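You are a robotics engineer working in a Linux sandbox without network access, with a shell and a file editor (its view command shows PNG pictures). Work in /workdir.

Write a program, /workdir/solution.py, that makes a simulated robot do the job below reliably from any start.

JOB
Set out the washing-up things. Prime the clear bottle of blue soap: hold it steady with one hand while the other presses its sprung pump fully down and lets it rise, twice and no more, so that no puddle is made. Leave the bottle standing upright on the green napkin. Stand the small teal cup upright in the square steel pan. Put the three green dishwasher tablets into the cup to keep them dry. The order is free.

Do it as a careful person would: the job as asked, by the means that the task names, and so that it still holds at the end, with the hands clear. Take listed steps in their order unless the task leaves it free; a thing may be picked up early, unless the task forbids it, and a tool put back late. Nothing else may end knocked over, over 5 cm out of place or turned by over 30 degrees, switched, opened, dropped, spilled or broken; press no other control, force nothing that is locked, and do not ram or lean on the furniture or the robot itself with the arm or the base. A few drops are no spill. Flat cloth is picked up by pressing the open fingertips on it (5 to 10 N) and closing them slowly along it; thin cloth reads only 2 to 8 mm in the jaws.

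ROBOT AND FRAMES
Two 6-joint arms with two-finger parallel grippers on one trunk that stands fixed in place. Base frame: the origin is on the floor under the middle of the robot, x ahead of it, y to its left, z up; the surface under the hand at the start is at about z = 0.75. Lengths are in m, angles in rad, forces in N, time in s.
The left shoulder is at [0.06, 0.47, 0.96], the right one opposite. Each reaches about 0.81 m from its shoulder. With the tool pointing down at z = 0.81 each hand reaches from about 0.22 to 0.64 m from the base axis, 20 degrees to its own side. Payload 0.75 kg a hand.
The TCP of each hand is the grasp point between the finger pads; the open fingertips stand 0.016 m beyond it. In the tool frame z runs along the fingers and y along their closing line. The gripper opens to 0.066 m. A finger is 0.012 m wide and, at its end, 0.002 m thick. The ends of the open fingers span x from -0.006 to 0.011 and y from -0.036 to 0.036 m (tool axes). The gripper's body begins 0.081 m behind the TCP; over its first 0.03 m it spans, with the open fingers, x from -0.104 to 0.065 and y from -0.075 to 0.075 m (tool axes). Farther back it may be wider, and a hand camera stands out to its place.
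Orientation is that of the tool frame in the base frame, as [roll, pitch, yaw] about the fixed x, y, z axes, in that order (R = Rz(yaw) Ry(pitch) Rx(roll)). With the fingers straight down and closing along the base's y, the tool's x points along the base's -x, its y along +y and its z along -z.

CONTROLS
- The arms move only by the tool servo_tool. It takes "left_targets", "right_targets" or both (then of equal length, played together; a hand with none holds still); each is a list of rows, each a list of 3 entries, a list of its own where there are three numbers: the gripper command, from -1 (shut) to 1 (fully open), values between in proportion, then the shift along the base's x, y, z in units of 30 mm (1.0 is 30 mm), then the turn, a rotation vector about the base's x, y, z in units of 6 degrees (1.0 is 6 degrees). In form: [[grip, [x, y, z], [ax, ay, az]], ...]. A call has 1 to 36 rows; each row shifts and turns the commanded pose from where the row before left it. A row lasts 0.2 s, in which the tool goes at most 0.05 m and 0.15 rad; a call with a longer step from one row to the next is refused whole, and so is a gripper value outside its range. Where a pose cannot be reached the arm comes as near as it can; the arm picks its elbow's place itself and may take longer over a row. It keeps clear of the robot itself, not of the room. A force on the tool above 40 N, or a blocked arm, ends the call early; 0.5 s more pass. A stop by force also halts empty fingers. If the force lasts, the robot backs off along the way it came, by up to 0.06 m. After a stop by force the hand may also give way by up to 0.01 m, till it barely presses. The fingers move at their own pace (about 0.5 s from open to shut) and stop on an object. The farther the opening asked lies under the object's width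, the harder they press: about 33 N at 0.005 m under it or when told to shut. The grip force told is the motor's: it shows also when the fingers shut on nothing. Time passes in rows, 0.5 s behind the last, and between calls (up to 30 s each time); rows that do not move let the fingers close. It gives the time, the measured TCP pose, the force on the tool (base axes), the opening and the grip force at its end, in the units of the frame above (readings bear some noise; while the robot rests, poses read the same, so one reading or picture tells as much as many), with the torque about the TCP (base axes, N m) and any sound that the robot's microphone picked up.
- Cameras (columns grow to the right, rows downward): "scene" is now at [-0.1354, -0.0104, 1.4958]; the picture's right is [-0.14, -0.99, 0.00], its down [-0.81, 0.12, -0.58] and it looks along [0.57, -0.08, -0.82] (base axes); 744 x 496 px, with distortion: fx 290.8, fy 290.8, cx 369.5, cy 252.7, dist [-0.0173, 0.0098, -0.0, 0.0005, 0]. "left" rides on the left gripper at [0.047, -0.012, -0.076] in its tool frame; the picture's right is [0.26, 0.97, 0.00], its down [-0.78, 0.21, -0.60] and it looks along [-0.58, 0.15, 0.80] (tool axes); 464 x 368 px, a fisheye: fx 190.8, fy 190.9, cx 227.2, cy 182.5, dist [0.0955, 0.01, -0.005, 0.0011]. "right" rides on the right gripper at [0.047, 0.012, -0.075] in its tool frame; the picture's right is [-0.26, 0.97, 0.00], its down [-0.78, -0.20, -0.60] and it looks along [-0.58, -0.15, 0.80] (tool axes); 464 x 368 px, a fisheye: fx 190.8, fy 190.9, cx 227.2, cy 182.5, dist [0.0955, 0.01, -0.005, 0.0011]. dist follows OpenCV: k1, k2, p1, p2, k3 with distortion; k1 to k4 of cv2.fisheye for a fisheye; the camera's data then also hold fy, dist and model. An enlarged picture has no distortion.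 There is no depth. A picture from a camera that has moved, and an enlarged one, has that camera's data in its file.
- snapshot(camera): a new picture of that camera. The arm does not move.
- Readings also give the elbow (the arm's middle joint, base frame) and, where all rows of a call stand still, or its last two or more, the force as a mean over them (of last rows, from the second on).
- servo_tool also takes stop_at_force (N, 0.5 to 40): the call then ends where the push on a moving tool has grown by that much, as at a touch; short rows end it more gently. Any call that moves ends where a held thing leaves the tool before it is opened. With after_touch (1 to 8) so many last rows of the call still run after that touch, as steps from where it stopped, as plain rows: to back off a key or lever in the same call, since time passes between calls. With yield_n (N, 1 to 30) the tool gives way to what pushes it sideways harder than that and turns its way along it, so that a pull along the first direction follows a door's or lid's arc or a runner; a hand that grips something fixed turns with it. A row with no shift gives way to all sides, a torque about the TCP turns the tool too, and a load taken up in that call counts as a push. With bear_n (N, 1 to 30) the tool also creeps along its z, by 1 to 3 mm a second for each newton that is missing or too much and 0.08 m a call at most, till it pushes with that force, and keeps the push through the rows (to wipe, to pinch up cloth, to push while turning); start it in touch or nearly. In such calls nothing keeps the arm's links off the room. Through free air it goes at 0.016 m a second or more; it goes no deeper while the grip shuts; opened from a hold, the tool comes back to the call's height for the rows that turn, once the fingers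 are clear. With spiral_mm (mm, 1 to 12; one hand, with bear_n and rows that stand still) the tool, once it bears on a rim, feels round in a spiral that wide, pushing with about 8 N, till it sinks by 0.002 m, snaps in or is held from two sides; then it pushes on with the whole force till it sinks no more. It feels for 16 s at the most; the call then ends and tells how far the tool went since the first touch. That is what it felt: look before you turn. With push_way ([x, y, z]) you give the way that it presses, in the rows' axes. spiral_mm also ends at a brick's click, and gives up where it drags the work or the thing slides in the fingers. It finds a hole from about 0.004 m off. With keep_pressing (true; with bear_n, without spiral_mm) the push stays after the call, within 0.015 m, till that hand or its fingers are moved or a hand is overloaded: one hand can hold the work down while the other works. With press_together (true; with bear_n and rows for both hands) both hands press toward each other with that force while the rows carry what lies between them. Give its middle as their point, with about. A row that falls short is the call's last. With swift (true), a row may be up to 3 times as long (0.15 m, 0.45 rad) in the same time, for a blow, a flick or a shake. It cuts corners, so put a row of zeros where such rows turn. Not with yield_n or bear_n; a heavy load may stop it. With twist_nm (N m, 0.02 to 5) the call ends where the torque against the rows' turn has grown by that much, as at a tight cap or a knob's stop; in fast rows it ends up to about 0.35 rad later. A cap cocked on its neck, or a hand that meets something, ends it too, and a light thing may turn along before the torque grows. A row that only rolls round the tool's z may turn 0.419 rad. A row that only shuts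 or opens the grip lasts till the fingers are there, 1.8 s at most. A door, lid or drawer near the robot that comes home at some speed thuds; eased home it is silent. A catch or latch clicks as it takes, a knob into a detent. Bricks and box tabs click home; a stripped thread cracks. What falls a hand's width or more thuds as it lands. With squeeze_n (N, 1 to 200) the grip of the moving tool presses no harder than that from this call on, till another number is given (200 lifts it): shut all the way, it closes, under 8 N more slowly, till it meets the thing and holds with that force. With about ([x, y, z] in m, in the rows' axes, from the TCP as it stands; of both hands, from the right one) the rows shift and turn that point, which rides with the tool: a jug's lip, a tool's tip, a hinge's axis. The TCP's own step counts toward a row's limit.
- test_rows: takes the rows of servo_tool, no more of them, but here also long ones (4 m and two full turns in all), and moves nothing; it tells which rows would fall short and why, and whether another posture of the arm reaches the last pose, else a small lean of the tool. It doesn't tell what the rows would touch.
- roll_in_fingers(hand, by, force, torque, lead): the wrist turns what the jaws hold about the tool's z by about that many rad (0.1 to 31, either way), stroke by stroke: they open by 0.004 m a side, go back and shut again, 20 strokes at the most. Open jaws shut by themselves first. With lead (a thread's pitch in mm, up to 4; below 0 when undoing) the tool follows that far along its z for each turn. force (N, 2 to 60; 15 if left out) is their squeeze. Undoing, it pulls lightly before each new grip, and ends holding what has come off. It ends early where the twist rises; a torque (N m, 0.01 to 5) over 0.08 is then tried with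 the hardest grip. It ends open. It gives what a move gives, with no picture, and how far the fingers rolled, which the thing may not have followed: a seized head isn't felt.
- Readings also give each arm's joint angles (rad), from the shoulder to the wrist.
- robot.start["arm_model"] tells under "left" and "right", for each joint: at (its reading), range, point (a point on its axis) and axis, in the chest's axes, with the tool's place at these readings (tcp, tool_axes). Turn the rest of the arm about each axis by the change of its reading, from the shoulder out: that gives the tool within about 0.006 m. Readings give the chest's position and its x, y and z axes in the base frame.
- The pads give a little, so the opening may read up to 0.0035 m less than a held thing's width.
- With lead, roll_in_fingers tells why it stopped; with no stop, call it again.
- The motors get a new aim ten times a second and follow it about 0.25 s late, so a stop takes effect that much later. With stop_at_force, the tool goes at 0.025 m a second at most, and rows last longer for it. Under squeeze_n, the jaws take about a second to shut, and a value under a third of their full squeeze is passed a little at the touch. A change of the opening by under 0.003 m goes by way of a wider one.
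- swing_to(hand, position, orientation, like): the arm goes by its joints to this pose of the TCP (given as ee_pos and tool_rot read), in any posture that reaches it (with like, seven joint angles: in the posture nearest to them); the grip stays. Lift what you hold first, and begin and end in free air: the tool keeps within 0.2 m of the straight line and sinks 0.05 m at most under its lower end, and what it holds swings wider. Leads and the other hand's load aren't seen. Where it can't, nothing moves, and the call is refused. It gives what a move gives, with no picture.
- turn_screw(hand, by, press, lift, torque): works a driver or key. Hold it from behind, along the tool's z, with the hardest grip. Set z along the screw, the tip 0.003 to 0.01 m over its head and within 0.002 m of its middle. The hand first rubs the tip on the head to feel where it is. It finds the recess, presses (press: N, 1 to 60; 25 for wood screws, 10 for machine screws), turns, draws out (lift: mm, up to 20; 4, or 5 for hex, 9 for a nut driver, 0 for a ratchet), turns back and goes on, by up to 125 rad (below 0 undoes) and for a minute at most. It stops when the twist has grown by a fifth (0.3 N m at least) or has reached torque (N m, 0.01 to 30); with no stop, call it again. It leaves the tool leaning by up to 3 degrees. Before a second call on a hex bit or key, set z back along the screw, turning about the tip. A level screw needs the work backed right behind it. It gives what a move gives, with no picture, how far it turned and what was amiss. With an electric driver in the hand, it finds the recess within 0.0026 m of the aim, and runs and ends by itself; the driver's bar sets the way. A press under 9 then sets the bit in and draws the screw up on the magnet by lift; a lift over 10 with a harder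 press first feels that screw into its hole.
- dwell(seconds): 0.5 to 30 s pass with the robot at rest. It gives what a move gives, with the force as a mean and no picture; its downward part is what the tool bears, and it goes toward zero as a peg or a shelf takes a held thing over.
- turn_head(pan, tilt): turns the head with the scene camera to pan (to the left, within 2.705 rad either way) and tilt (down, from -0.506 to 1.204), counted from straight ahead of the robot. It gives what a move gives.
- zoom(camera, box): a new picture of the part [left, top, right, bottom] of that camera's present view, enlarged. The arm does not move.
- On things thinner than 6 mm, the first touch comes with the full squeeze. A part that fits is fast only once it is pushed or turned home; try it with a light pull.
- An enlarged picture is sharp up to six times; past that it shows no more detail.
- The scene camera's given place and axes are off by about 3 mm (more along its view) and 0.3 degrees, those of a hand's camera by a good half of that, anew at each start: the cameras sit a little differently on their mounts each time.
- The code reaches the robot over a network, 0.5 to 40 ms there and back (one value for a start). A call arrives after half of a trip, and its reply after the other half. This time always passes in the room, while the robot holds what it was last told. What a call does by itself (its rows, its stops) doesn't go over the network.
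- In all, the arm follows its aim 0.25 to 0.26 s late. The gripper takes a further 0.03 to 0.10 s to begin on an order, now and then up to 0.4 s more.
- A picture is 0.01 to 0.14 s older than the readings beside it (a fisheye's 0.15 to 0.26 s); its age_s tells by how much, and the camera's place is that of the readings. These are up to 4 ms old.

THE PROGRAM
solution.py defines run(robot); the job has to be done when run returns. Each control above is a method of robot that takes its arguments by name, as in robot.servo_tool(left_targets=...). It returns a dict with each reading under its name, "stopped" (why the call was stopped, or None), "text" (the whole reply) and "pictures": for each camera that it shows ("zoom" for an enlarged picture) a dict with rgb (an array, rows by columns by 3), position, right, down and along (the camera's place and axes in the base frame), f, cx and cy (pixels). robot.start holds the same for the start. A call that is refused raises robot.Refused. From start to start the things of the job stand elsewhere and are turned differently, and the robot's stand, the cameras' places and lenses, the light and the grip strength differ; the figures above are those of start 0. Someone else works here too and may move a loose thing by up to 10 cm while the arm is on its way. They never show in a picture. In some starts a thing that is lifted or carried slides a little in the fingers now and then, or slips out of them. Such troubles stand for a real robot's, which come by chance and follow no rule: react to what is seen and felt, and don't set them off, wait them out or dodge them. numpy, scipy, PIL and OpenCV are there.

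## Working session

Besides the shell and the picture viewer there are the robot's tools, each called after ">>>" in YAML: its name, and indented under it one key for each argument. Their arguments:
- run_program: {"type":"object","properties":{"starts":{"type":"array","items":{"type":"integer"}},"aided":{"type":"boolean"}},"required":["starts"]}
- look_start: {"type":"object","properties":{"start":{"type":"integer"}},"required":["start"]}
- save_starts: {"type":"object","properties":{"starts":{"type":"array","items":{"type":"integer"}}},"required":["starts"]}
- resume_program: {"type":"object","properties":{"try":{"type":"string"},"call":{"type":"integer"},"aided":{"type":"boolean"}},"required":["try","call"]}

Start 0 reads:
time: 0.0
left_ee_pos: [0.305, 0.1812, 1.1002]
left_tool_rot: [3.131, -0.007, 3.14]
left_force: [0.3, 0.4, -0.4]
left_torque: [0.06, 0.05, -0.03]
left_grip_width: 0.066
left_gripper_force: 0.1
left_joint angles: [0.867, 0.084, 0.0, 1.332, 0.0, 1.738, 0.866]
left_elbow: [0.1151, 0.4051, 1.2542]
right_ee_pos: [0.2812, -0.0723, 1.1259]
right_tool_rot: [-3.131, -0.005, -3.139]
right_force: [0.6, -0.2, 0.6]
right_torque: [0.0, -0.02, 0.0]
right_grip_width: 0.066
right_gripper_force: 0.1
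right_joint angles: [1.063, 0.445, 0.0, 0.71, 0.0, 1.997, 1.059]
right_elbow: [0.1489, -0.3101, 1.205]
chest position: [-0.0001, -0.0, 0.9601]
chest axes: [[1.0, -0.0004, 0.0], [0.0004, 1.0, 0.0], [0.0, 0.0, 1.0]]
head pan, tilt: [-0.145, 0.956]
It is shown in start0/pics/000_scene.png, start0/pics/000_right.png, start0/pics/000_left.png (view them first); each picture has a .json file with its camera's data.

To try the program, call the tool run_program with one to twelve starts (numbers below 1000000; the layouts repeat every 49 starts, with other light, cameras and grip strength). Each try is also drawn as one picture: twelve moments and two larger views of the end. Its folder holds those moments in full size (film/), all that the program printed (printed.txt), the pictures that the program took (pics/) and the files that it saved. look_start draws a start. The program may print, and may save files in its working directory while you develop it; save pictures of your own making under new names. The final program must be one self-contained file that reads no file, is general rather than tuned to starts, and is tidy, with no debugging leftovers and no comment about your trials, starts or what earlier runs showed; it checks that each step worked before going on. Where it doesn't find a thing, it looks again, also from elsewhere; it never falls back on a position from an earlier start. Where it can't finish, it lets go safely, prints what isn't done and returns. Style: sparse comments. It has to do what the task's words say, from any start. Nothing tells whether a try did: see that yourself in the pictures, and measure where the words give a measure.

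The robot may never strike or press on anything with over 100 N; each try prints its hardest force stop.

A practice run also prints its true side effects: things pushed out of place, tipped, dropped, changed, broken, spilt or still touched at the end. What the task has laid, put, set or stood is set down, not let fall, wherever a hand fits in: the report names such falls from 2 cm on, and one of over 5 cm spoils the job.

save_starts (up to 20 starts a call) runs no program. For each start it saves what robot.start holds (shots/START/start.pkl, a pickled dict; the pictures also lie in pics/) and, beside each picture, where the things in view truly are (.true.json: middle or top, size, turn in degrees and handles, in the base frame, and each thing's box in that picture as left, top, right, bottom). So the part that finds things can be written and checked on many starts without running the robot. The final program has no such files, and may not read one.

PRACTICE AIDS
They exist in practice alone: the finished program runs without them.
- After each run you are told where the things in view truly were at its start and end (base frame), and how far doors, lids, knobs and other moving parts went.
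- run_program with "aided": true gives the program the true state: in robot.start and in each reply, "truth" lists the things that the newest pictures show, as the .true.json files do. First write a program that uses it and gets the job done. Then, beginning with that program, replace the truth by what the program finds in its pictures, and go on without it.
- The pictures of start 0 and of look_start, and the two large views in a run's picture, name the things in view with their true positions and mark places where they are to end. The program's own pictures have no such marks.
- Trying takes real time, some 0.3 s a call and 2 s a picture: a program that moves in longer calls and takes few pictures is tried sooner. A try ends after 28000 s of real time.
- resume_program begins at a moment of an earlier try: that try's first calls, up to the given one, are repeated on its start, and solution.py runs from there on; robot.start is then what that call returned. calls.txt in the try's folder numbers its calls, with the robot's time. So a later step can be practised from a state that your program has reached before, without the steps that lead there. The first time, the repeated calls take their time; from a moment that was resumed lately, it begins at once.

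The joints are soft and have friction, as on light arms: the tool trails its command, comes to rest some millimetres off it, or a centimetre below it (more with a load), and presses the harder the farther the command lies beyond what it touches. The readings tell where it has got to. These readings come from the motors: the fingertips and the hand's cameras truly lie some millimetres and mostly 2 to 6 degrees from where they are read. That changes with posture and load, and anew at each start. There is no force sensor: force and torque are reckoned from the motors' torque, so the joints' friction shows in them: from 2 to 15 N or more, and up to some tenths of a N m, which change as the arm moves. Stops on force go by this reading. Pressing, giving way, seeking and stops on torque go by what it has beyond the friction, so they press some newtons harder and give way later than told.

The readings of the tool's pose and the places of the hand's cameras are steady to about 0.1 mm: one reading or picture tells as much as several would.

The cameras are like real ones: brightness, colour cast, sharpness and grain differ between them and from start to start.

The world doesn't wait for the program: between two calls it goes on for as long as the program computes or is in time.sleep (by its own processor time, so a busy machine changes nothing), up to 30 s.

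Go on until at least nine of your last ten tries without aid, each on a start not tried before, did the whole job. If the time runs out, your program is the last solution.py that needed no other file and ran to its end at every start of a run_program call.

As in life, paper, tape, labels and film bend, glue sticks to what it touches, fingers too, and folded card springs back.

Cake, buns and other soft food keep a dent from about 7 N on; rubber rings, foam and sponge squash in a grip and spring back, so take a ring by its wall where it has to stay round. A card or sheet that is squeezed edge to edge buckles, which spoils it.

```bash
cd /workdir; ls -laR . | head -50; cat start0/pics/*.json; nproc; free -g; python3 -c "import numpy, scipy, cv2, PIL; print(numpy.__version__, scipy.__version__, cv2.__version__, PIL.__version__)"; python3 --version; pip list 2>/dev/null
```

```text
.:
total 16
drwxr-xr-x  4 agent agent 4096 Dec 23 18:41 .
drwxr-xr-x 22 root  root  4096 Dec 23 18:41 ..
drwxr-xr-x  2 agent agent 4096 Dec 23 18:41 pics
drwxr-xr-x  3 agent agent 4096 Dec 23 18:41 start0

./pics:
total 8
drwxr-xr-x 2 agent agent 4096 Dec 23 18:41 .
drwxr-xr-x 4 agent agent 4096 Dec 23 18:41 ..

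./start0:
total 12
drwxr-xr-x 3 agent agent 4096 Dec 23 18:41 .
drwxr-xr-x 4 agent agent 4096 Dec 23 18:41 ..
drwxr-xr-x 2 agent agent 4096 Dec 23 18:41 pics

./start0/pics:
total 1000
drwxr-xr-x 2 agent agent   4096 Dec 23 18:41 .
drwxr-xr-x 3 agent agent   4096 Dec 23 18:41 ..
-rw-r--r-- 1 agent agent    269 Jan  1  1970 000_left.json
-rw-r--r-- 1 agent agent 254765 Jan  1  1970 000_left.png
-rw-r--r-- 1 agent agent    274 Jan  1  1970 000_right.json
-rw-r--r-- 1 agent agent 276209 Jan  1  1970 000_right.png
-rw-r--r-- 1 agent agent    274 Jan  1  1970 000_scene.json
-rw-r--r-- 1 agent agent 465148 Jan  1  1970 000_scene.png
{"position": [0.2582, 0.1684, 1.1753], "right": [-0.2548, 0.967, 0.0107], "down": [0.7799, 0.1989, 0.5935], "along": [0.5717, 0.1596, -0.8047], "f": 190.8, "cx": 227.2, "cy": 182.5, "fy": 190.9, "dist": [0.0955, 0.01, -0.005, 0.0011], "model": "fisheye", "age_s": 0.24}{"position": [0.2351, -0.0599, 1.2012], "right": [0.2523, 0.9676, -0.0129], "down": [0.7794, -0.1953, 0.5953], "along": [0.5736, -0.1602, -0.8034], "f": 190.8, "cx": 227.2, "cy": 182.5, "fy": 190.9, "dist": [0.0955, 0.01, -0.005, 0.0011], "model": "fisheye", "age_s": 0.179}{"position": [-0.1354, -0.0104, 1.4958], "right": [-0.1443, -0.9895, 0.0], "down": [-0.809, 0.118, -0.5759], "along": [0.5699, -0.0831, -0.8175], "f": 290.8, "cx": 369.5, "cy": 252.7, "fy": 290.8, "dist": [-0.0173, 0.0098, -0.0, 0.0005, 0], "model": "radial", "age_s": 0.02}2
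               total        used        free      shared  buff/cache   available
Mem:               3           0           3           0           0           3
Swap:              0           0           0
2.3.5 1.16.1 4.12.0 12.3.0
Python 3.13.15
```

View /workdir/start0/pics/000_scene.png

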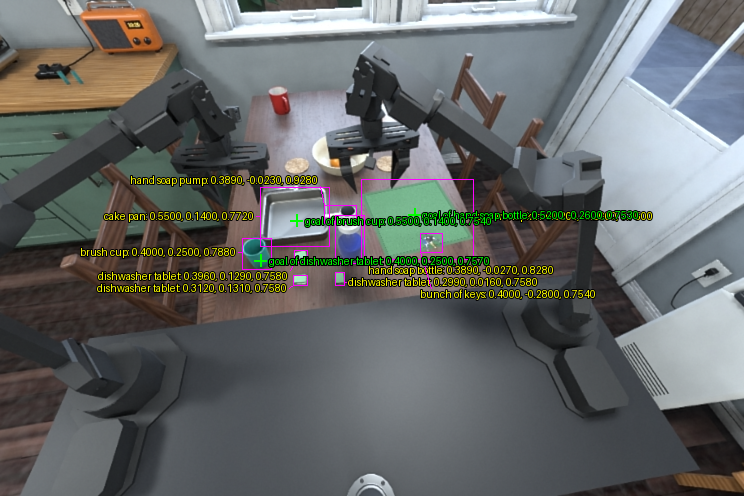

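View /workdir/start0/pics/000_right.png

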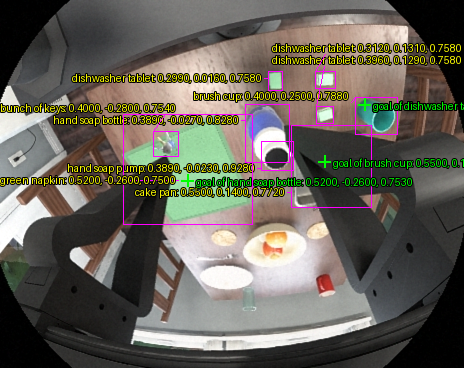

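View /workdir/start0/pics/000_left.png

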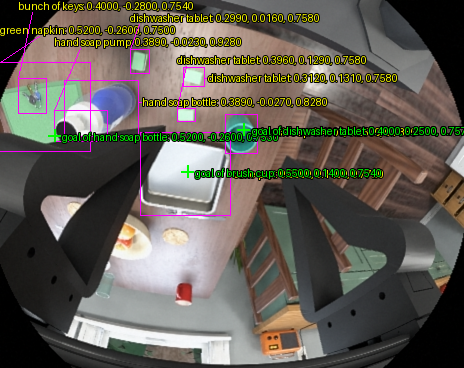

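>>> save_starts:
  starts: [0,1,2,3,4,5,6,7,8,9,10,11,12,13,14,15,16,17,18,19]

```text
shots/0: start.pkl, pics/000_scene.true.json, pics/000_right.true.json, pics/000_left.true.json
shots/1: start.pkl, pics/000_scene.true.json, pics/000_right.true.json, pics/000_left.true.json
shots/2: start.pkl, pics/000_scene.true.json, pics/000_right.true.json, pics/000_left.true.json
shots/3: start.pkl, pics/000_scene.true.json, pics/000_right.true.json, pics/000_left.true.json
shots/4: start.pkl, pics/000_scene.true.json, pics/000_right.true.json, pics/000_left.true.json
shots/5: start.pkl, pics/000_scene.true.json, pics/000_right.true.json, pics/000_left.true.json
shots/6: start.pkl, pics/000_scene.true.json, pics/000_right.true.json, pics/000_left.true.json
shots/7: start.pkl, pics/000_scene.true.json, pics/000_right.true.json, pics/000_left.true.json
shots/8: start.pkl, pics/000_scene.true.json, pics/000_right.true.json, pics/000_left.true.json
shots/9: start.pkl, pics/000_scene.true.json, pics/000_right.true.json, pics/000_left.true.json
shots/10: start.pkl, pics/000_scene.true.json, pics/000_right.true.json, pics/000_left.true.json
shots/11: start.pkl, pics/000_scene.true.json, pics/000_right.true.json, pics/000_left.true.json
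shots/12: start.pkl, pics/000_scene.true.json, pics/000_right.true.json, pics/000_left.true.json
shots/13: start.pkl, pics/000_scene.true.json, pics/000_right.true.json, pics/000_left.true.json
shots/14: start.pkl, pics/000_scene.true.json, pics/000_right.true.json, pics/000_left.true.json
shots/15: start.pkl, pics/000_scene.true.json, pics/000_right.true.json, pics/000_left.true.json
shots/16: start.pkl, pics/000_scene.true.json, pics/000_right.true.json, pics/000_left.true.json
shots/17: start.pkl, pics/000_scene.true.json, pics/000_right.true.json, pics/000_left.true.json
shots/18: start.pkl, pics/000_scene.true.json, pics/000_right.true.json, pics/000_left.true.json
shots/19: start.pkl, pics/000_scene.true.json, pics/000_right.true.json, pics/000_left.true.json
```

```bash
cd /workdir; ls -R shots/0; cat shots/0/pics/000_scene.true.json; echo; python3 -c "
import pickle
s=pickle.load(open('shots/0/start.pkl','rb'))
for k,v in s.items():
    if k=='pictures':
        for c,p in v.items():
            print(c,{kk:(vv if kk!='rgb' else vv.shape) for kk,vv in p.items()})
    else: print(k,':',v)
"
```

```text
shots/0:
pics
start.pkl

shots/0/pics:
000_left.json
000_left.png
000_left.true.json
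000_right.json
000_right.png
000_right.true.json
000_scene.json
000_scene.png
000_scene.true.json
{"time_s": 0.0, "things": [{"name": "hand soap bottle", "centre": [0.389, -0.027, 0.828], "size": [0.078, 0.078, 0.157], "yaw": 178.0, "tilt": 0, "foot_top_z": [0.75, 0.907], "box": [335, 215, 364, 263]}, {"name": "hand soap pump", "centre": [0.389, -0.023, 0.928], "handles": [[0.389, -0.027, 0.944]], "moves": "slides", "axis": [0.0, 0.0, -1.0], "now": -0.0, "shut_open": [0.0, 0.013], "box": [324, 205, 356, 223]}, {"name": "green napkin", "centre": [0.52, -0.26, 0.75], "corners": [[0.392, -0.43, 0.75], [0.689, -0.388, 0.75], [0.647, -0.091, 0.75], [0.35, -0.133, 0.75]], "top_z": 0.753, "own_corners": [[0.647, -0.091, 0.75], [0.35, -0.133, 0.75], [0.392, -0.43, 0.75], [0.689, -0.388, 0.75]], "lies_open": 1.0, "box": [361, 179, 473, 259]}, {"name": "brush cup", "centre": [0.4, 0.25, 0.788], "size": [0.064, 0.061, 0.075], "yaw": 180.0, "tilt": 0, "foot_top_z": [0.75, 0.825], "box": [242, 238, 271, 269]}, {"name": "cakepan", "top": [0.55, 0.14, 0.754], "size": [0.194, 0.194], "yaw": 180.0}, {"name": "dishwasher tablet", "centre": [0.396, 0.129, 0.758], "size": [0.036, 0.026, 0.016], "yaw": -81.0, "tilt": 0, "foot_top_z": [0.75, 0.766], "box": [294, 250, 307, 262]}, {"name": "dishwasher tablet", "centre": [0.312, 0.131, 0.758], "size": [0.036, 0.026, 0.016], "yaw": -93.0, "tilt": 0, "foot_top_z": [0.75, 0.766], "box": [293, 275, 307, 285]}, {"name": "dishwasher tablet", "centre": [0.299, 0.016, 0.758], "size": [0.036, 0.026, 0.016], "yaw": -5.0, "tilt": 0, "foot_top_z": [0.75, 0.766], "box": [335, 272, 344, 285]}, {"name": "cake pan", "centre": [0.55, 0.14, 0.772], "size": [0.2, 0.2, 0.045], "yaw": 180.0, "tilt": 0, "foot_top_z": [0.75, 0.795], "box": [260, 187, 329, 246]}, {"name":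 "bunch of keys", "centre": [0.4, -0.28, 0.754], "size": [0.07, 0.064, 0.007], "yaw": -150.0, "tilt": 4, "foot_top_z": [0.748, 0.76], "box": [420, 233, 442, 252]}]}
stopped : None
text : time: 0.0
left_ee_pos: [0.305, 0.1812, 1.1002]
left_tool_rot: [3.131, -0.007, 3.14]
left_force: [0.3, 0.4, -0.4]
left_torque: [0.06, 0.05, -0.03]
left_grip_width: 0.066
left_gripper_force: 0.1
left_joint angles: [0.867, 0.084, 0.0, 1.332, 0.0, 1.738, 0.866]
left_elbow: [0.1151, 0.4051, 1.2542]
right_ee_pos: [0.2812, -0.0723, 1.1259]
right_tool_rot: [-3.131, -0.005, -3.139]
right_force: [0.6, -0.2, 0.6]
right_torque: [0.0, -0.02, 0.0]
right_grip_width: 0.066
right_gripper_force: 0.1
right_joint angles: [1.063, 0.445, 0.0, 0.71, 0.0, 1.997, 1.059]
right_elbow: [0.1489, -0.3101, 1.205]
chest position: [-0.0001, -0.0, 0.9601]
chest axes: [[1.0, -0.0004, 0.0], [0.0004, 1.0, 0.0], [0.0, 0.0, 1.0]]
head pan, tilt: [-0.145, 0.956]
time : 0.0
left_ee_pos : [0.305, 0.1812, 1.1002]
left_tool_rot : [3.131, -0.007, 3.14]
left_force : [0.3, 0.4, -0.4]
left_torque : [0.06, 0.05, -0.03]
left_grip_width : 0.066
left_gripper_force : 0.1
left_joint angles : [0.867, 0.084, 0.0, 1.332, 0.0, 1.738, 0.866]
left_elbow : [0.1151, 0.4051, 1.2542]
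right_ee_pos : [0.2812, -0.0723, 1.1259]
right_tool_rot : [-3.131, -0.005, -3.139]
right_force : [0.6, -0.2, 0.6]
right_torque : [0.0, -0.02, 0.0]
right_grip_width : 0.066
right_gripper_force : 0.1
right_joint angles : [1.063, 0.445, 0.0, 0.71, 0.0, 1.997, 1.059]
right_elbow : [0.1489, -0.3101, 1.205]
chest position : [-0.0001, -0.0, 0.9601]
chest axes : [[1.0, -0.0004, 0.0], [0.0004, 1.0, 0.0], [0.0, 0.0, 1.0]]
head pan, tilt : [-0.145, 0.956]
scene {'position': array([-0.1354, -0.0104,  1.4958]), 'right': array([-0.1443, -0.9895,  0.    ]), 'down': array([-0.809 ,  0.118 , -0.5759]), 'along': array([ 0.5699, -0.0831, -0.8175]), 'f': 290.8, 'cx': 369.5, 'cy': 252.7, 'fy': 290.8, 'dist': array([-0.0173,  0.0098, -0.    ,  0.0005,  0.    ]), 'model': 'radial', 'age_s': 0.02, 'rgb': (496, 744, 3)}
right {'position': array([ 0.2351, -0.0599,  1.2012]), 'right': array([ 0.2523,  0.9676, -0.0129]), 'down': array([ 0.7794, -0.1953,  0.5953]), 'along': array([ 0.5736, -0.1602, -0.8034]), 'f': 190.8, 'cx': 227.2, 'cy': 182.5, 'fy': 190.9, 'dist': array([ 0.0955,  0.01  , -0.005 ,  0.0011]), 'model': 'fisheye', 'age_s': 0.179, 'rgb': (368, 464, 3)}
left {'position': array([0.2582, 0.1684, 1.1753]), 'right': array([-0.2548,  0.967 ,  0.0107]), 'down': array([0.7799, 0.1989, 0.5935]), 'along': array([ 0.5717,  0.1596, -0.8047]), 'f': 190.8, 'cx': 227.2, 'cy': 182.5, 'fy': 190.9, 'dist': array([ 0.0955,  0.01  , -0.005 ,  0.0011]), 'model': 'fisheye', 'age_s': 0.24, 'rgb': (368, 464, 3)}
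arm_model : {'left': {'at': [0.86795, 0.08447, 0.0, 1.33221, -0.0007, 1.73748, 0.86499], 'range': [[-3.05433, 3.05433], [-1.81514, 1.22173], [0.0, 0.0], [0.03491, 3.10669], [-3.05433, 3.05433], [-1.8326, 2.19911], [-3.05433, 3.05433]], 'point': [[0.06, 0.47, -0.048], [0.06, 0.47, 0.0], [0.06, 0.47, 0.0], [0.1147, 0.4054, 0.2939], [0.2424, 0.2546, 0.3246], [0.3063, 0.1792, 0.34], [0.3055, 0.1803, 0.2352]], 'axis': [[0.0, 0.0, -1.0], [0.763, 0.6464, 0.0], [0.0, 0.0, 0.0], [0.763, 0.6464, 0.0], [-0.6387, 0.754, -0.1535], [0.763, 0.6464, 0.0006], [0.0076, -0.01, 0.9999]], 'slides': [False, False, False, False, False, False, False], 'tcp': [0.3049, 0.1812, 0.1402], 'tool_axes': [[-1.0, 0.0021, 0.0069], [0.0022, 0.9999, 0.01], [-0.0068, 0.01, -0.9999]]}, 'right': {'at': [1.06308, 0.44593, 0.0, 0.71122, -0.00035, 1.99718, 1.05907], 'range': [[-3.05433, 3.05433], [-1.81514, 1.22173], [0.0, 0.0], [0.03491, 3.10669], [-3.05433, 3.05433], [-1.8326, 2.19911], [-3.05433, 3.05433]], 'point': [[0.06, -0.47, -0.0481], [0.06, -0.47, 0.0], [0.06, -0.47, 0.0], [0.149, -0.31, 0.245], [0.238, -0.15, 0.3254], [0.2826, -0.0699, 0.3656], [0.2819, -0.0711, 0.2609]], 'axis': [[0.0, 0.0, 1.0], [-0.8739, 0.4862, 0.0], [0.0, 0.0, 0.0], [-0.8739, 0.4862, 0.0], [0.4451, 0.8001, 0.402], [-0.8738, 0.4863, -0.0004], [-0.0058, -0.0113, -0.9999]], 'slides': [False, False, False, False, False, False, False], 'tcp': [0.2815, -0.0722, 0.1659], 'tool_axes': [[-1.0, -0.003, 0.0051], [-0.003, 0.9999, -0.0113], [-0.005, -0.0113, -0.9999]]}}
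```

>>> save_starts:
  starts: [20,21,22,23,24,25,26,27,28,29,30,31,32,33,34,35,36,37,38,39]

```text
shots/20: start.pkl, pics/000_scene.true.json, pics/000_right.true.json, pics/000_left.true.json
shots/21: start.pkl, pics/000_scene.true.json, pics/000_right.true.json, pics/000_left.true.json
shots/22: start.pkl, pics/000_scene.true.json, pics/000_right.true.json, pics/000_left.true.json
shots/23: start.pkl, pics/000_scene.true.json, pics/000_right.true.json, pics/000_left.true.json
shots/24: start.pkl, pics/000_scene.true.json, pics/000_right.true.json, pics/000_left.true.json
shots/25: start.pkl, pics/000_scene.true.json, pics/000_right.true.json, pics/000_left.true.json
shots/26: start.pkl, pics/000_scene.true.json, pics/000_right.true.json, pics/000_left.true.json
shots/27: start.pkl, pics/000_scene.true.json, pics/000_right.true.json, pics/000_left.true.json
shots/28: start.pkl, pics/000_scene.true.json, pics/000_right.true.json, pics/000_left.true.json
shots/29: start.pkl, pics/000_scene.true.json, pics/000_right.true.json, pics/000_left.true.json
shots/30: start.pkl, pics/000_scene.true.json, pics/000_right.true.json, pics/000_left.true.json
shots/31: start.pkl, pics/000_scene.true.json, pics/000_right.true.json, pics/000_left.true.json
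shots/32: start.pkl, pics/000_scene.true.json, pics/000_right.true.json, pics/000_left.true.json
shots/33: start.pkl, pics/000_scene.true.json, pics/000_right.true.json, pics/000_left.true.json
shots/34: start.pkl, pics/000_scene.true.json, pics/000_right.true.json, pics/000_left.true.json
shots/35: start.pkl, pics/000_scene.true.json, pics/000_right.true.json, pics/000_left.true.json
shots/36: start.pkl, pics/000_scene.true.json, pics/000_right.true.json, pics/000_left.true.json
shots/37: start.pkl, pics/000_scene.true.json, pics/000_right.true.json, pics/000_left.true.json
shots/38: start.pkl, pics/000_scene.true.json, pics/000_right.true.json, pics/000_left.true.json
shots/39: start.pkl, pics/000_scene.true.json, pics/000_right.true.json, pics/000_left.true.json
```

>>> save_starts:
  starts: [40,41,42,43,44,45,46,47,48,49,50,51]

```text
shots/40: start.pkl, pics/000_scene.true.json, pics/000_right.true.json, pics/000_left.true.json
shots/41: start.pkl, pics/000_scene.true.json, pics/000_right.true.json, pics/000_left.true.json
shots/42: start.pkl, pics/000_scene.true.json, pics/000_right.true.json, pics/000_left.true.json
shots/43: start.pkl, pics/000_scene.true.json, pics/000_right.true.json, pics/000_left.true.json
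shots/44: start.pkl, pics/000_scene.true.json, pics/000_right.true.json, pics/000_left.true.json
shots/45: start.pkl, pics/000_scene.true.json, pics/000_right.true.json, pics/000_left.true.json
shots/46: start.pkl, pics/000_scene.true.json, pics/000_right.true.json, pics/000_left.true.json
shots/47: start.pkl, pics/000_scene.true.json, pics/000_right.true.json, pics/000_left.true.json
shots/48: start.pkl, pics/000_scene.true.json, pics/000_right.true.json, pics/000_left.true.json
shots/49: start.pkl, pics/000_scene.true.json, pics/000_right.true.json, pics/000_left.true.json
shots/50: start.pkl, pics/000_scene.true.json, pics/000_right.true.json, pics/000_left.true.json
shots/51: start.pkl, pics/000_scene.true.json, pics/000_right.true.json, pics/000_left.true.json
```

```bash
cd /workdir; mkdir -p dev; cat > dev/summ.py <<'E'
import json,pickle,numpy as np
names={}
for s in range(52):
    th={}
    tabs=[]
    for c in ['scene','left','right']:
        for t in json.load(open(f'shots/{s}/pics/000_{c}.true.json'))['things']:
            if t['name']=='dishwasher tablet':
                if t['centre'] not in [x['centre'] for x in tabs]: tabs.append(t)
            else: th.setdefault(t['name'],t)
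    st=pickle.load(open(f'shots/{s}/start.pkl','rb'))
    f=lambda n:(th[n]['centre'],th[n].get('yaw'),th[n].get('size')) if n in th else None
    print(s,'B',f('hand soap bottle'),'P',th.get('hand soap pump',{}).get('centre'),'N',f('green napkin')[0],'C',f('brush cup'),'pan',f('cake pan'))
    print('    T',[(t['centre'][:2],t['yaw']) for t in tabs],[ (n,t['centre']) for n,t in th.items() if n not in('hand soap bottle','hand soap pump','green napkin','brush cup','cake pan','cakepan')])
E
python3 dev/summ.py
```

```text
0 B ([0.389, -0.027, 0.828], 178.0, [0.078, 0.078, 0.157]) P [0.389, -0.023, 0.928] N [0.52, -0.26, 0.75] C ([0.4, 0.25, 0.788], 180.0, [0.064, 0.061, 0.075]) pan ([0.55, 0.14, 0.772], 180.0, [0.2, 0.2, 0.045])
    T [([0.396, 0.129], -81.0), ([0.312, 0.131], -93.0), ([0.299, 0.016], -5.0)] [('bunch of keys', [0.4, -0.28, 0.754])]
1 B ([0.515, -0.031, 0.828], -162.0, [0.078, 0.078, 0.157]) P [0.514, -0.027, 0.928] N [0.52, -0.26, 0.75] C ([0.4, 0.25, 0.788], 180.0, [0.064, 0.061, 0.075]) pan ([0.55, 0.14, 0.772], -180.0, [0.2, 0.2, 0.045])
    T [([0.285, 0.128], -102.0), ([0.314, 0.054], -68.0), ([0.399, 0.086], 147.0)] [('bunch of keys', [0.4, -0.28, 0.754])]
2 B ([0.385, -0.018, 0.828], 156.0, [0.078, 0.078, 0.157]) P [0.387, -0.014, 0.928] N [0.52, -0.26, 0.75] C ([0.4, 0.25, 0.788], 180.0, [0.064, 0.061, 0.075]) pan ([0.55, 0.14, 0.772], -180.0, [0.2, 0.2, 0.045])
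    T [([0.26, 0.149], 44.0), ([0.283, 0.063], 88.0), ([0.416, 0.104], -82.0)] [('bunch of keys', [0.4, -0.28, 0.754])]
3 B ([0.375, -0.015, 0.828], 168.0, [0.078, 0.078, 0.157]) P [0.376, -0.011, 0.928] N [0.52, -0.26, 0.75] C ([0.4, 0.25, 0.788], 180.0, [0.064, 0.061, 0.075]) pan ([0.55, 0.14, 0.772], 180.0, [0.2, 0.2, 0.045])
    T [([0.289, 0.13], 31.0), ([0.294, 0.032], -157.0), ([0.502, -0.029], -138.0)] [('bunch of keys', [0.4, -0.28, 0.754])]
4 B ([0.47, -0.032, 0.828], -51.0, [0.078, 0.078, 0.157]) P [0.467, -0.035, 0.928] N [0.52, -0.26, 0.75] C ([0.4, 0.25, 0.788], 180.0, [0.064, 0.061, 0.075]) pan ([0.55, 0.14, 0.772], 180.0, [0.2, 0.2, 0.045])
    T [([0.415, 0.129], -78.0), ([0.248, 0.19], -55.0), ([0.354, -0.022], 134.0)] [('bunch of keys', [0.4, -0.28, 0.754])]
5 B ([0.399, 0.015, 0.828], -96.0, [0.078, 0.078, 0.157]) P [0.395, 0.015, 0.928] N [0.52, -0.21, 0.75] C ([0.4, 0.3, 0.788], 180.0, [0.064, 0.061, 0.075]) pan ([0.55, 0.19, 0.772], -180.0, [0.2, 0.2, 0.045])
    T [([0.279, 0.187], 17.0), ([0.29, 0.023], 107.0), ([0.413, 0.09], -170.0)] []
6 B ([0.425, 0.062, 0.828], 179.0, [0.078, 0.078, 0.157]) P [0.425, 0.066, 0.928] N [0.57, -0.21, 0.75] C ([0.45, 0.3, 0.788], 180.0, [0.064, 0.061, 0.075]) pan None
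    T [([0.358, 0.191], 137.0), ([0.341, 0.091], -57.0), ([0.565, 0.052], -157.0)] [('bunch of keys', [0.45, -0.23, 0.754])]
7 B ([0.483, -0.078, 0.828], -4.0, [0.078, 0.078, 0.157]) P [0.483, -0.082, 0.928] N [0.519, -0.31, 0.75] C ([0.4, 0.2, 0.788], 180.0, [0.064, 0.061, 0.075]) pan ([0.55, 0.09, 0.772], 180.0, [0.2, 0.2, 0.045])
    T [([0.305, 0.084], -133.0), ([0.415, 0.028], 96.0), ([0.365, -0.047], -116.0)] [('bunch of keys', [0.4, -0.33, 0.754])]
8 B ([0.487, -0.03, 0.828], 36.0, [0.078, 0.078, 0.157]) P [0.489, -0.033, 0.928] N [0.52, -0.26, 0.75] C ([0.4, 0.25, 0.788], 180.0, [0.064, 0.061, 0.075]) pan ([0.55, 0.14, 0.772], -180.0, [0.2, 0.2, 0.045])
    T [([0.408, 0.12], 76.0), ([0.365, 0.03], 171.0), ([0.357, -0.02], 148.0)] [('bunch of keys', [0.4, -0.28, 0.754])]
9 B ([0.461, -0.039, 0.828], -84.0, [0.078, 0.078, 0.157]) P [0.457, -0.04, 0.928] N [0.57, -0.26, 0.75] C ([0.45, 0.25, 0.788], 180.0, [0.064, 0.061, 0.075]) pan None
    T [([0.434, 0.141], 46.0), ([0.346, -0.038], -76.0), ([0.38, 0.052], 163.0)] [('bunch of keys', [0.45, -0.28, 0.754])]
10 B ([0.476, -0.089, 0.828], 19.0, [0.078, 0.078, 0.157]) P [0.477, -0.093, 0.928] N [0.57, -0.31, 0.75] C ([0.45, 0.2, 0.788], 180.0, [0.064, 0.061, 0.075]) pan None
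    T [([0.354, 0.078], 8.0), ([0.313, 0.139], 85.0), ([0.377, 0.006], 148.0)] []
11 B ([0.585, 0.024, 0.828], 84.0, [0.078, 0.078, 0.157]) P [0.589, 0.024, 0.928] N [0.52, -0.21, 0.75] C ([0.4, 0.3, 0.788], 180.0, [0.064, 0.061, 0.075]) pan ([0.55, 0.19, 0.772], -180.0, [0.2, 0.2, 0.045])
    T [([0.311, 0.179], -110.0), ([0.326, 0.015], 101.0), ([0.418, 0.061], -72.0)] [('bunch of keys', [0.4, -0.23, 0.754])]
12 B ([0.5, -0.05, 0.828], 180.0, [0.078, 0.078, 0.157]) P [0.5, -0.046, 0.928] N [0.57, -0.26, 0.75] C ([0.45, 0.25, 0.788], 180.0, [0.064, 0.061, 0.075]) pan ([0.6, 0.14, 0.772], -180.0, [0.2, 0.2, 0.045])
    T [([0.314, 0.108], 16.0), ([0.287, 0.014], 132.0), ([0.414, 0.017], 170.0)] [('bunch of keys', [0.45, -0.28, 0.754])]
13 B ([0.5, 0.0, 0.828], 180.0, [0.078, 0.078, 0.157]) P [0.5, 0.004, 0.928] N [0.57, -0.21, 0.75] C ([0.45, 0.3, 0.788], 180.0, [0.064, 0.061, 0.075]) pan None
    T [([0.419, 0.112], 170.0), ([0.318, 0.052], 35.0), ([0.353, 0.116], 93.0)] [('bunch of keys', [0.45, -0.23, 0.754])]
14 B ([0.476, -0.044, 0.828], 7.0, [0.078, 0.078, 0.157]) P [0.476, -0.048, 0.928] N [0.57, -0.26, 0.75] C ([0.45, 0.25, 0.788], 180.0, [0.064, 0.061, 0.075]) pan None
    T [([0.393, 0.127], -110.0), ([0.34, -0.042], 36.0), ([0.339, 0.088], 138.0)] [('bunch of keys', [0.45, -0.28, 0.754])]
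15 B ([0.559, -0.034, 0.828], -167.0, [0.078, 0.078, 0.157]) P [0.558, -0.03, 0.928] N [0.52, -0.26, 0.75] C ([0.4, 0.25, 0.788], 180.0, [0.064, 0.061, 0.075]) pan ([0.55, 0.14, 0.772], 180.0, [0.2, 0.2, 0.045])
    T [([0.337, 0.07], -171.0), ([0.287, 0.011], -82.0), ([0.363, -0.012], -176.0)] []
16 B ([0.583, 0.059, 0.828], 178.0, [0.078, 0.078, 0.157]) P [0.583, 0.063, 0.928] N [0.52, -0.16, 0.75] C ([0.4, 0.35, 0.788], 180.0, [0.064, 0.061, 0.075]) pan None
    T [([0.335, 0.228], -85.0), ([0.244, 0.117], -74.0), ([0.336, 0.082], 96.0)] [('bunch of keys', [0.4, -0.18, 0.754])]
17 B ([0.478, -0.038, 0.828], -94.0, [0.078, 0.078, 0.157]) P [0.474, -0.038, 0.928] N [0.57, -0.26, 0.75] C ([0.45, 0.25, 0.788], 180.0, [0.064, 0.061, 0.075]) pan None
    T [([0.325, 0.123], -61.0), ([0.34, 0.048], -27.0), ([0.389, -0.011], -78.0)] [('bunch of keys', [0.45, -0.28, 0.754])]
18 B ([0.498, -0.028, 0.828], 23.0, [0.078, 0.078, 0.157]) P [0.5, -0.032, 0.928] N [0.52, -0.26, 0.75] C ([0.4, 0.25, 0.788], 180.0, [0.064, 0.061, 0.075]) pan ([0.55, 0.14, 0.772], -180.0, [0.2, 0.2, 0.045])
    T [([0.402, 0.144], 33.0), ([0.326, 0.112], 177.0), ([0.377, -0.011], -178.0)] [('bunch of keys', [0.4, -0.28, 0.754])]
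19 B ([0.453, -0.027, 0.828], 83.0, [0.078, 0.078, 0.157]) P [0.457, -0.028, 0.928] N [0.52, -0.26, 0.75] C ([0.4, 0.25, 0.788], 180.0, [0.064, 0.061, 0.075]) pan ([0.55, 0.14, 0.772], 180.0, [0.2, 0.2, 0.045])
    T [([0.337, 0.14], -84.0), ([0.339, 0.062], -103.0), ([0.354, -0.019], -55.0)] [('bunch of keys', [0.4, -0.28, 0.754])]
20 B ([0.467, 0.037, 0.828], 90.0, [0.078, 0.078, 0.157]) P [0.471, 0.037, 0.928] N [0.52, -0.21, 0.75] C ([0.4, 0.3, 0.788], 180.0, [0.064, 0.061, 0.075]) pan ([0.55, 0.19, 0.772], 180.0, [0.2, 0.2, 0.045])
    T [([0.413, 0.173], 35.0), ([0.371, -0.015], -79.0), ([0.35, 0.054], 39.0)] [('bunch of keys', [0.4, -0.23, 0.754])]
21 B ([0.483, -0.035, 0.828], -89.0, [0.078, 0.078, 0.157]) P [0.479, -0.035, 0.928] N [0.52, -0.26, 0.75] C ([0.4, 0.25, 0.788], 180.0, [0.064, 0.061, 0.075]) pan ([0.55, 0.14, 0.772], 180.0, [0.2, 0.2, 0.045])
    T [([0.363, 0.14], 86.0), ([0.333, 0.066], 32.0), ([0.389, 0.025], 169.0)] [('bunch of keys', [0.4, -0.28, 0.754])]
22 B ([0.543, 0.01, 0.828], -5.0, [0.078, 0.078, 0.157]) P [0.543, 0.006, 0.928] N [0.52, -0.21, 0.75] C ([0.4, 0.3, 0.788], 180.0, [0.064, 0.061, 0.075]) pan ([0.55, 0.19, 0.772], 180.0, [0.2, 0.2, 0.045])
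    T [([0.417, 0.158], 67.0), ([0.314, 0.154], 38.0), ([0.321, 0.076], -99.0)] [('bunch of keys', [0.4, -0.23, 0.754])]
23 B ([0.393, -0.034, 0.828], 93.0, [0.078, 0.078, 0.157]) P [0.397, -0.034, 0.928] N [0.52, -0.26, 0.75] C ([0.4, 0.25, 0.788], 180.0, [0.064, 0.061, 0.075]) pan ([0.55, 0.14, 0.772], 180.0, [0.2, 0.2, 0.045])
    T [([0.37, 0.14], -102.0), ([0.292, 0.032], -121.0), ([0.409, 0.065], -57.0)] [('bunch of keys', [0.4, -0.28, 0.754])]
24 B ([0.478, 0.032, 0.828], 87.0, [0.078, 0.078, 0.157]) P [0.482, 0.032, 0.928] N [0.57, -0.21, 0.75] C ([0.45, 0.3, 0.788], 180.0, [0.064, 0.061, 0.075]) pan ([0.6, 0.19, 0.772], -180.0, [0.2, 0.2, 0.045])
    T [([0.335, 0.196], 84.0), ([0.297, 0.024], 116.0), ([0.35, 0.095], -42.0)] []
25 B ([0.431, 0.033, 0.828], -92.0, [0.078, 0.078, 0.157]) P [0.427, 0.033, 0.928] N [0.52, -0.21, 0.75] C ([0.4, 0.3, 0.788], 180.0, [0.064, 0.061, 0.075]) pan ([0.55, 0.19, 0.772], 180.0, [0.2, 0.2, 0.045])
    T [([0.33, 0.093], -27.0), ([0.26, 0.143], -127.0), ([0.345, 0.166], 82.0)] [('bunch of keys', [0.4, -0.23, 0.754])]
26 B ([0.385, -0.003, 0.828], 60.0, [0.078, 0.078, 0.157]) P [0.388, -0.005, 0.928] N [0.57, -0.26, 0.75] C ([0.45, 0.25, 0.788], 180.0, [0.064, 0.061, 0.075]) pan None
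    T [([0.464, 0.133], 122.0), ([0.415, 0.086], -87.0), ([0.544, 0.007], -87.0)] [('bunch of keys', [0.45, -0.28, 0.754])]
27 B ([0.527, 0.064, 0.828], 173.0, [0.078, 0.078, 0.157]) P [0.528, 0.068, 0.928] N [0.52, -0.16, 0.75] C ([0.4, 0.35, 0.788], 180.0, [0.064, 0.061, 0.075]) pan ([0.55, 0.24, 0.772], 180.0, [0.2, 0.2, 0.045])
    T [([0.415, 0.232], -28.0), ([0.267, 0.114], 49.0), ([0.346, 0.109], -130.0)] [('bunch of keys', [0.4, -0.18, 0.754])]
28 B ([0.484, 0.02, 0.828], 165.0, [0.078, 0.078, 0.157]) P [0.485, 0.024, 0.928] N [0.57, -0.21, 0.75] C ([0.45, 0.3, 0.788], 180.0, [0.064, 0.061, 0.075]) pan None
    T [([0.394, 0.18], -166.0), ([0.299, 0.062], 90.0), ([0.401, 0.049], 56.0)] [('bunch of keys', [0.45, -0.23, 0.754])]
29 B ([0.428, -0.035, 0.828], -48.0, [0.078, 0.078, 0.157]) P [0.425, -0.038, 0.928] N [0.52, -0.26, 0.75] C ([0.4, 0.25, 0.788], 180.0, [0.064, 0.061, 0.075]) pan ([0.55, 0.14, 0.772], 180.0, [0.2, 0.2, 0.045])
    T [([0.281, 0.107], -91.0), ([0.298, -0.024], -160.0), ([0.402, 0.055], 61.0)] [('bunch of keys', [0.4, -0.28, 0.754])]
30 B ([0.574, 0.014, 0.828], -120.0, [0.078, 0.078, 0.157]) P [0.571, 0.016, 0.928] N [0.57, -0.21, 0.75] C ([0.45, 0.3, 0.788], 180.0, [0.064, 0.061, 0.075]) pan None
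    T [([0.362, 0.18], 125.0), ([0.27, 0.126], 85.0), ([0.406, 0.073], -119.0)] []
31 B ([0.469, -0.045, 0.828], -98.0, [0.078, 0.078, 0.157]) P [0.465, -0.045, 0.928] N [0.57, -0.26, 0.75] C ([0.45, 0.25, 0.788], 180.0, [0.064, 0.061, 0.075]) pan None
    T [([0.409, 0.135], -169.0), ([0.321, 0.049], 51.0), ([0.339, 0.102], -18.0)] [('bunch of keys', [0.45, -0.28, 0.754])]
32 B ([0.553, 0.022, 0.828], -65.0, [0.078, 0.078, 0.157]) P [0.549, 0.02, 0.928] N [0.52, -0.21, 0.75] C ([0.4, 0.3, 0.788], 180.0, [0.064, 0.061, 0.075]) pan ([0.55, 0.19, 0.772], -180.0, [0.2, 0.2, 0.045])
    T [([0.365, 0.179], -96.0), ([0.256, 0.115], -26.0), ([0.365, 0.058], -86.0)] []
33 B ([0.541, -0.036, 0.828], 12.0, [0.078, 0.078, 0.157]) P [0.542, -0.04, 0.928] N [0.62, -0.26, 0.75] C ([0.5, 0.25, 0.788], 180.0, [0.064, 0.061, 0.075]) pan None
    T [([0.389, 0.075], 105.0), ([0.317, 0.034], 152.0), ([0.446, 0.008], -177.0)] []
34 B ([0.449, -0.016, 0.828], 92.0, [0.078, 0.078, 0.157]) P [0.453, -0.016, 0.928] N [0.57, -0.26, 0.75] C ([0.45, 0.25, 0.788], 180.0, [0.064, 0.061, 0.075]) pan None
    T [([0.395, 0.062], 132.0), ([0.326, 0.102], 129.0), ([0.363, -0.006], -116.0)] [('bunch of keys', [0.45, -0.28, 0.754])]
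35 B ([0.367, -0.011, 0.828], 163.0, [0.078, 0.078, 0.157]) P [0.368, -0.007, 0.928] N [0.57, -0.26, 0.75] C ([0.45, 0.25, 0.788], 180.0, [0.064, 0.061, 0.075]) pan ([0.6, 0.14, 0.772], 180.0, [0.2, 0.2, 0.045])
    T [([0.425, 0.135], 60.0), ([0.275, 0.058], 5.0), ([0.448, 0.063], 102.0)] []
36 B ([0.378, 0.039, 0.828], -168.0, [0.078, 0.078, 0.157]) P [0.377, 0.043, 0.928] N [0.52, -0.21, 0.75] C ([0.4, 0.3, 0.788], 180.0, [0.064, 0.061, 0.075]) pan None
    T [([0.311, 0.127], -151.0), ([0.366, 0.165], 178.0), ([0.417, 0.176], -101.0)] [('bunch of keys', [0.4, -0.23, 0.754])]
37 B ([0.586, -0.04, 0.828], -105.0, [0.078, 0.078, 0.157]) P [0.582, -0.039, 0.928] N [0.62, -0.26, 0.75] C ([0.5, 0.25, 0.788], 180.0, [0.064, 0.061, 0.075]) pan None
    T [([0.464, 0.058], -135.0), ([0.325, 0.028], -3.0), ([0.424, -0.003], -160.0)] []
38 B ([0.551, 0.023, 0.828], 35.0, [0.078, 0.078, 0.157]) P [0.553, 0.019, 0.928] N [0.57, -0.21, 0.75] C ([0.45, 0.3, 0.788], 180.0, [0.064, 0.061, 0.075]) pan ([0.6, 0.19, 0.772], 180.0, [0.2, 0.2, 0.045])
    T [([0.357, 0.098], 164.0), ([0.265, 0.073], -167.0), ([0.397, 0.032], -40.0)] [('bunch of keys', [0.45, -0.23, 0.754])]
39 B ([0.473, -0.025, 0.828], -12.0, [0.078, 0.078, 0.157]) P [0.472, -0.029, 0.928] N [0.52, -0.26, 0.75] C ([0.4, 0.25, 0.788], 180.0, [0.064, 0.061, 0.075]) pan ([0.55, 0.14, 0.772], -180.0, [0.2, 0.2, 0.045])
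    T [([0.406, 0.097], -46.0), ([0.324, 0.105], -164.0), ([0.367, -0.019], -141.0)] [('bunch of keys', [0.4, -0.28, 0.754])]
40 B ([0.453, -0.034, 0.828], 117.0, [0.078, 0.078, 0.157]) P [0.457, -0.032, 0.928] N [0.57, -0.26, 0.75] C ([0.45, 0.25, 0.788], 180.0, [0.064, 0.061, 0.075]) pan ([0.6, 0.14, 0.772], 180.0, [0.2, 0.2, 0.045])
    T [([0.418, 0.144], 151.0), ([0.285, 0.156], -119.0), ([0.346, 0.109], 15.0)] [('bunch of keys', [0.45, -0.28, 0.754])]
41 B ([0.484, -0.029, 0.828], 30.0, [0.078, 0.078, 0.157]) P [0.486, -0.033, 0.928] N [0.52, -0.26, 0.75] C ([0.4, 0.25, 0.788], 180.0, [0.064, 0.061, 0.075]) pan ([0.55, 0.14, 0.772], 180.0, [0.2, 0.2, 0.045])
    T [([0.33, 0.112], 125.0), ([0.371, -0.064], -51.0), ([0.296, 0.042], -30.0)] [('bunch of keys', [0.4, -0.28, 0.754])]
42 B ([0.437, 0.005, 0.828], -100.0, [0.078, 0.078, 0.157]) P [0.433, 0.006, 0.928] N [0.57, -0.26, 0.75] C ([0.45, 0.25, 0.788], 180.0, [0.064, 0.061, 0.075]) pan ([0.6, 0.14, 0.772], 180.0, [0.2, 0.2, 0.045])
    T [([0.424, 0.146], 2.0), ([0.418, 0.094], 110.0), ([0.343, 0.045], 47.0)] [('bunch of keys', [0.45, -0.28, 0.754])]
43 B ([0.55, -0.05, 0.828], 180.0, [0.078, 0.078, 0.157]) P [0.55, -0.046, 0.928] N [0.62, -0.26, 0.75] C ([0.5, 0.25, 0.788], 180.0, [0.064, 0.061, 0.075]) pan None
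    T [([0.492, 0.027], 26.0), ([0.372, -0.032], -96.0), ([0.398, 0.034], 6.0)] []
44 B ([0.556, -0.024, 0.828], -179.0, [0.078, 0.078, 0.157]) P [0.556, -0.02, 0.928] N [0.57, -0.26, 0.75] C ([0.45, 0.25, 0.788], 180.0, [0.064, 0.061, 0.075]) pan None
    T [([0.359, 0.052], 71.0), ([0.416, 0.033], -144.0), ([0.439, -0.053], 167.0)] [('bunch of keys', [0.45, -0.28, 0.754])]
45 B ([0.45, -0.05, 0.828], 180.0, [0.078, 0.078, 0.157]) P [0.45, -0.046, 0.928] N [0.52, -0.26, 0.75] C ([0.4, 0.25, 0.788], 180.0, [0.064, 0.061, 0.075]) pan ([0.55, 0.14, 0.772], 180.0, [0.2, 0.2, 0.045])
    T [([0.362, 0.126], -161.0), ([0.263, 0.096], -166.0), ([0.392, 0.023], 119.0)] [('bunch of keys', [0.4, -0.28, 0.754])]
46 B ([0.356, -0.038, 0.828], -17.0, [0.078, 0.078, 0.157]) P [0.355, -0.042, 0.928] N [0.57, -0.26, 0.75] C ([0.45, 0.25, 0.788], 180.0, [0.064, 0.061, 0.075]) pan None
    T [([0.312, 0.189], 139.0), ([0.461, 0.033], -40.0), ([0.482, -0.058], 99.0)] [('bunch of keys', [0.45, -0.28, 0.754])]
47 B ([0.466, 0.033, 0.828], -99.0, [0.078, 0.078, 0.157]) P [0.462, 0.033, 0.928] N [0.57, -0.21, 0.75] C ([0.45, 0.3, 0.788], 180.0, [0.064, 0.061, 0.075]) pan ([0.6, 0.19, 0.772], 180.0, [0.2, 0.2, 0.045])
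    T [([0.447, 0.173], 115.0), ([0.325, 0.1], -71.0), ([0.353, 0.038], -108.0)] [('bunch of keys', [0.45, -0.23, 0.754])]
48 B ([0.521, 0.025, 0.828], -9.0, [0.078, 0.078, 0.157]) P [0.52, 0.021, 0.928] N [0.57, -0.21, 0.75] C ([0.45, 0.3, 0.788], 180.0, [0.064, 0.061, 0.075]) pan None
    T [([0.418, 0.184], -114.0), ([0.394, -0.009], 116.0), ([0.347, 0.062], 99.0)] [('bunch of keys', [0.45, -0.23, 0.754])]
49 B ([0.389, -0.027, 0.828], 178.0, [0.078, 0.078, 0.157]) P [0.389, -0.023, 0.928] N [0.52, -0.26, 0.75] C ([0.4, 0.25, 0.788], 180.0, [0.064, 0.061, 0.075]) pan ([0.55, 0.14, 0.772], 180.0, [0.2, 0.2, 0.045])
    T [([0.396, 0.129], -81.0), ([0.312, 0.131], -93.0), ([0.299, 0.016], -5.0)] [('bunch of keys', [0.4, -0.28, 0.754])]
50 B ([0.515, -0.031, 0.828], -162.0, [0.078, 0.078, 0.157]) P [0.514, -0.027, 0.928] N [0.52, -0.26, 0.75] C ([0.4, 0.25, 0.788], 180.0, [0.064, 0.061, 0.075]) pan ([0.55, 0.14, 0.772], 180.0, [0.2, 0.2, 0.045])
    T [([0.285, 0.128], -102.0), ([0.314, 0.054], -68.0), ([0.399, 0.086], 147.0)] [('bunch of keys', [0.4, -0.28, 0.754])]
51 B ([0.385, -0.018, 0.828], 156.0, [0.078, 0.078, 0.157]) P [0.387, -0.014, 0.928] N [0.52, -0.26, 0.75] C ([0.4, 0.25, 0.788], 180.0, [0.064, 0.061, 0.075]) pan ([0.55, 0.14, 0.772], 180.0, [0.2, 0.2, 0.045])
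    T [([0.26, 0.149], 43.0), ([0.283, 0.063], 88.0), ([0.416, 0.104], -82.0)] [('bunch of keys', [0.4, -0.28, 0.754])]
```

```bash
cd /workdir; cat > dev/mont.py <<'E'
import sys,cv2,numpy as np
def mont(ims,cols,out):
    h=max(i.shape[0] for i in ims); w=max(i.shape[1] for i in ims)
    rows=(len(ims)+cols-1)//cols
    M=np.zeros((rows*h,cols*w,3),np.uint8)
    for k,i in enumerate(ims):
        M[k//cols*h:k//cols*h+i.shape[0],k%cols*w:k%cols*w+i.shape[1]]=i
    cv2.imwrite(out,M)
if __name__=='__main__':
    for a in range(0,48,12):
        ims=[]
        for s in range(a,a+12):
            im=cv2.imread(f'shots/{s}/pics/000_scene.png')[40:380,130:610].copy()
            cv2.putText(im,str(s),(5,25),0,0.8,(0,255,255),2)
            ims.append(im)
        mont(ims,4,f'dev/m{a}.png')
E
python3 dev/mont.py
```

```text
(no output)
```

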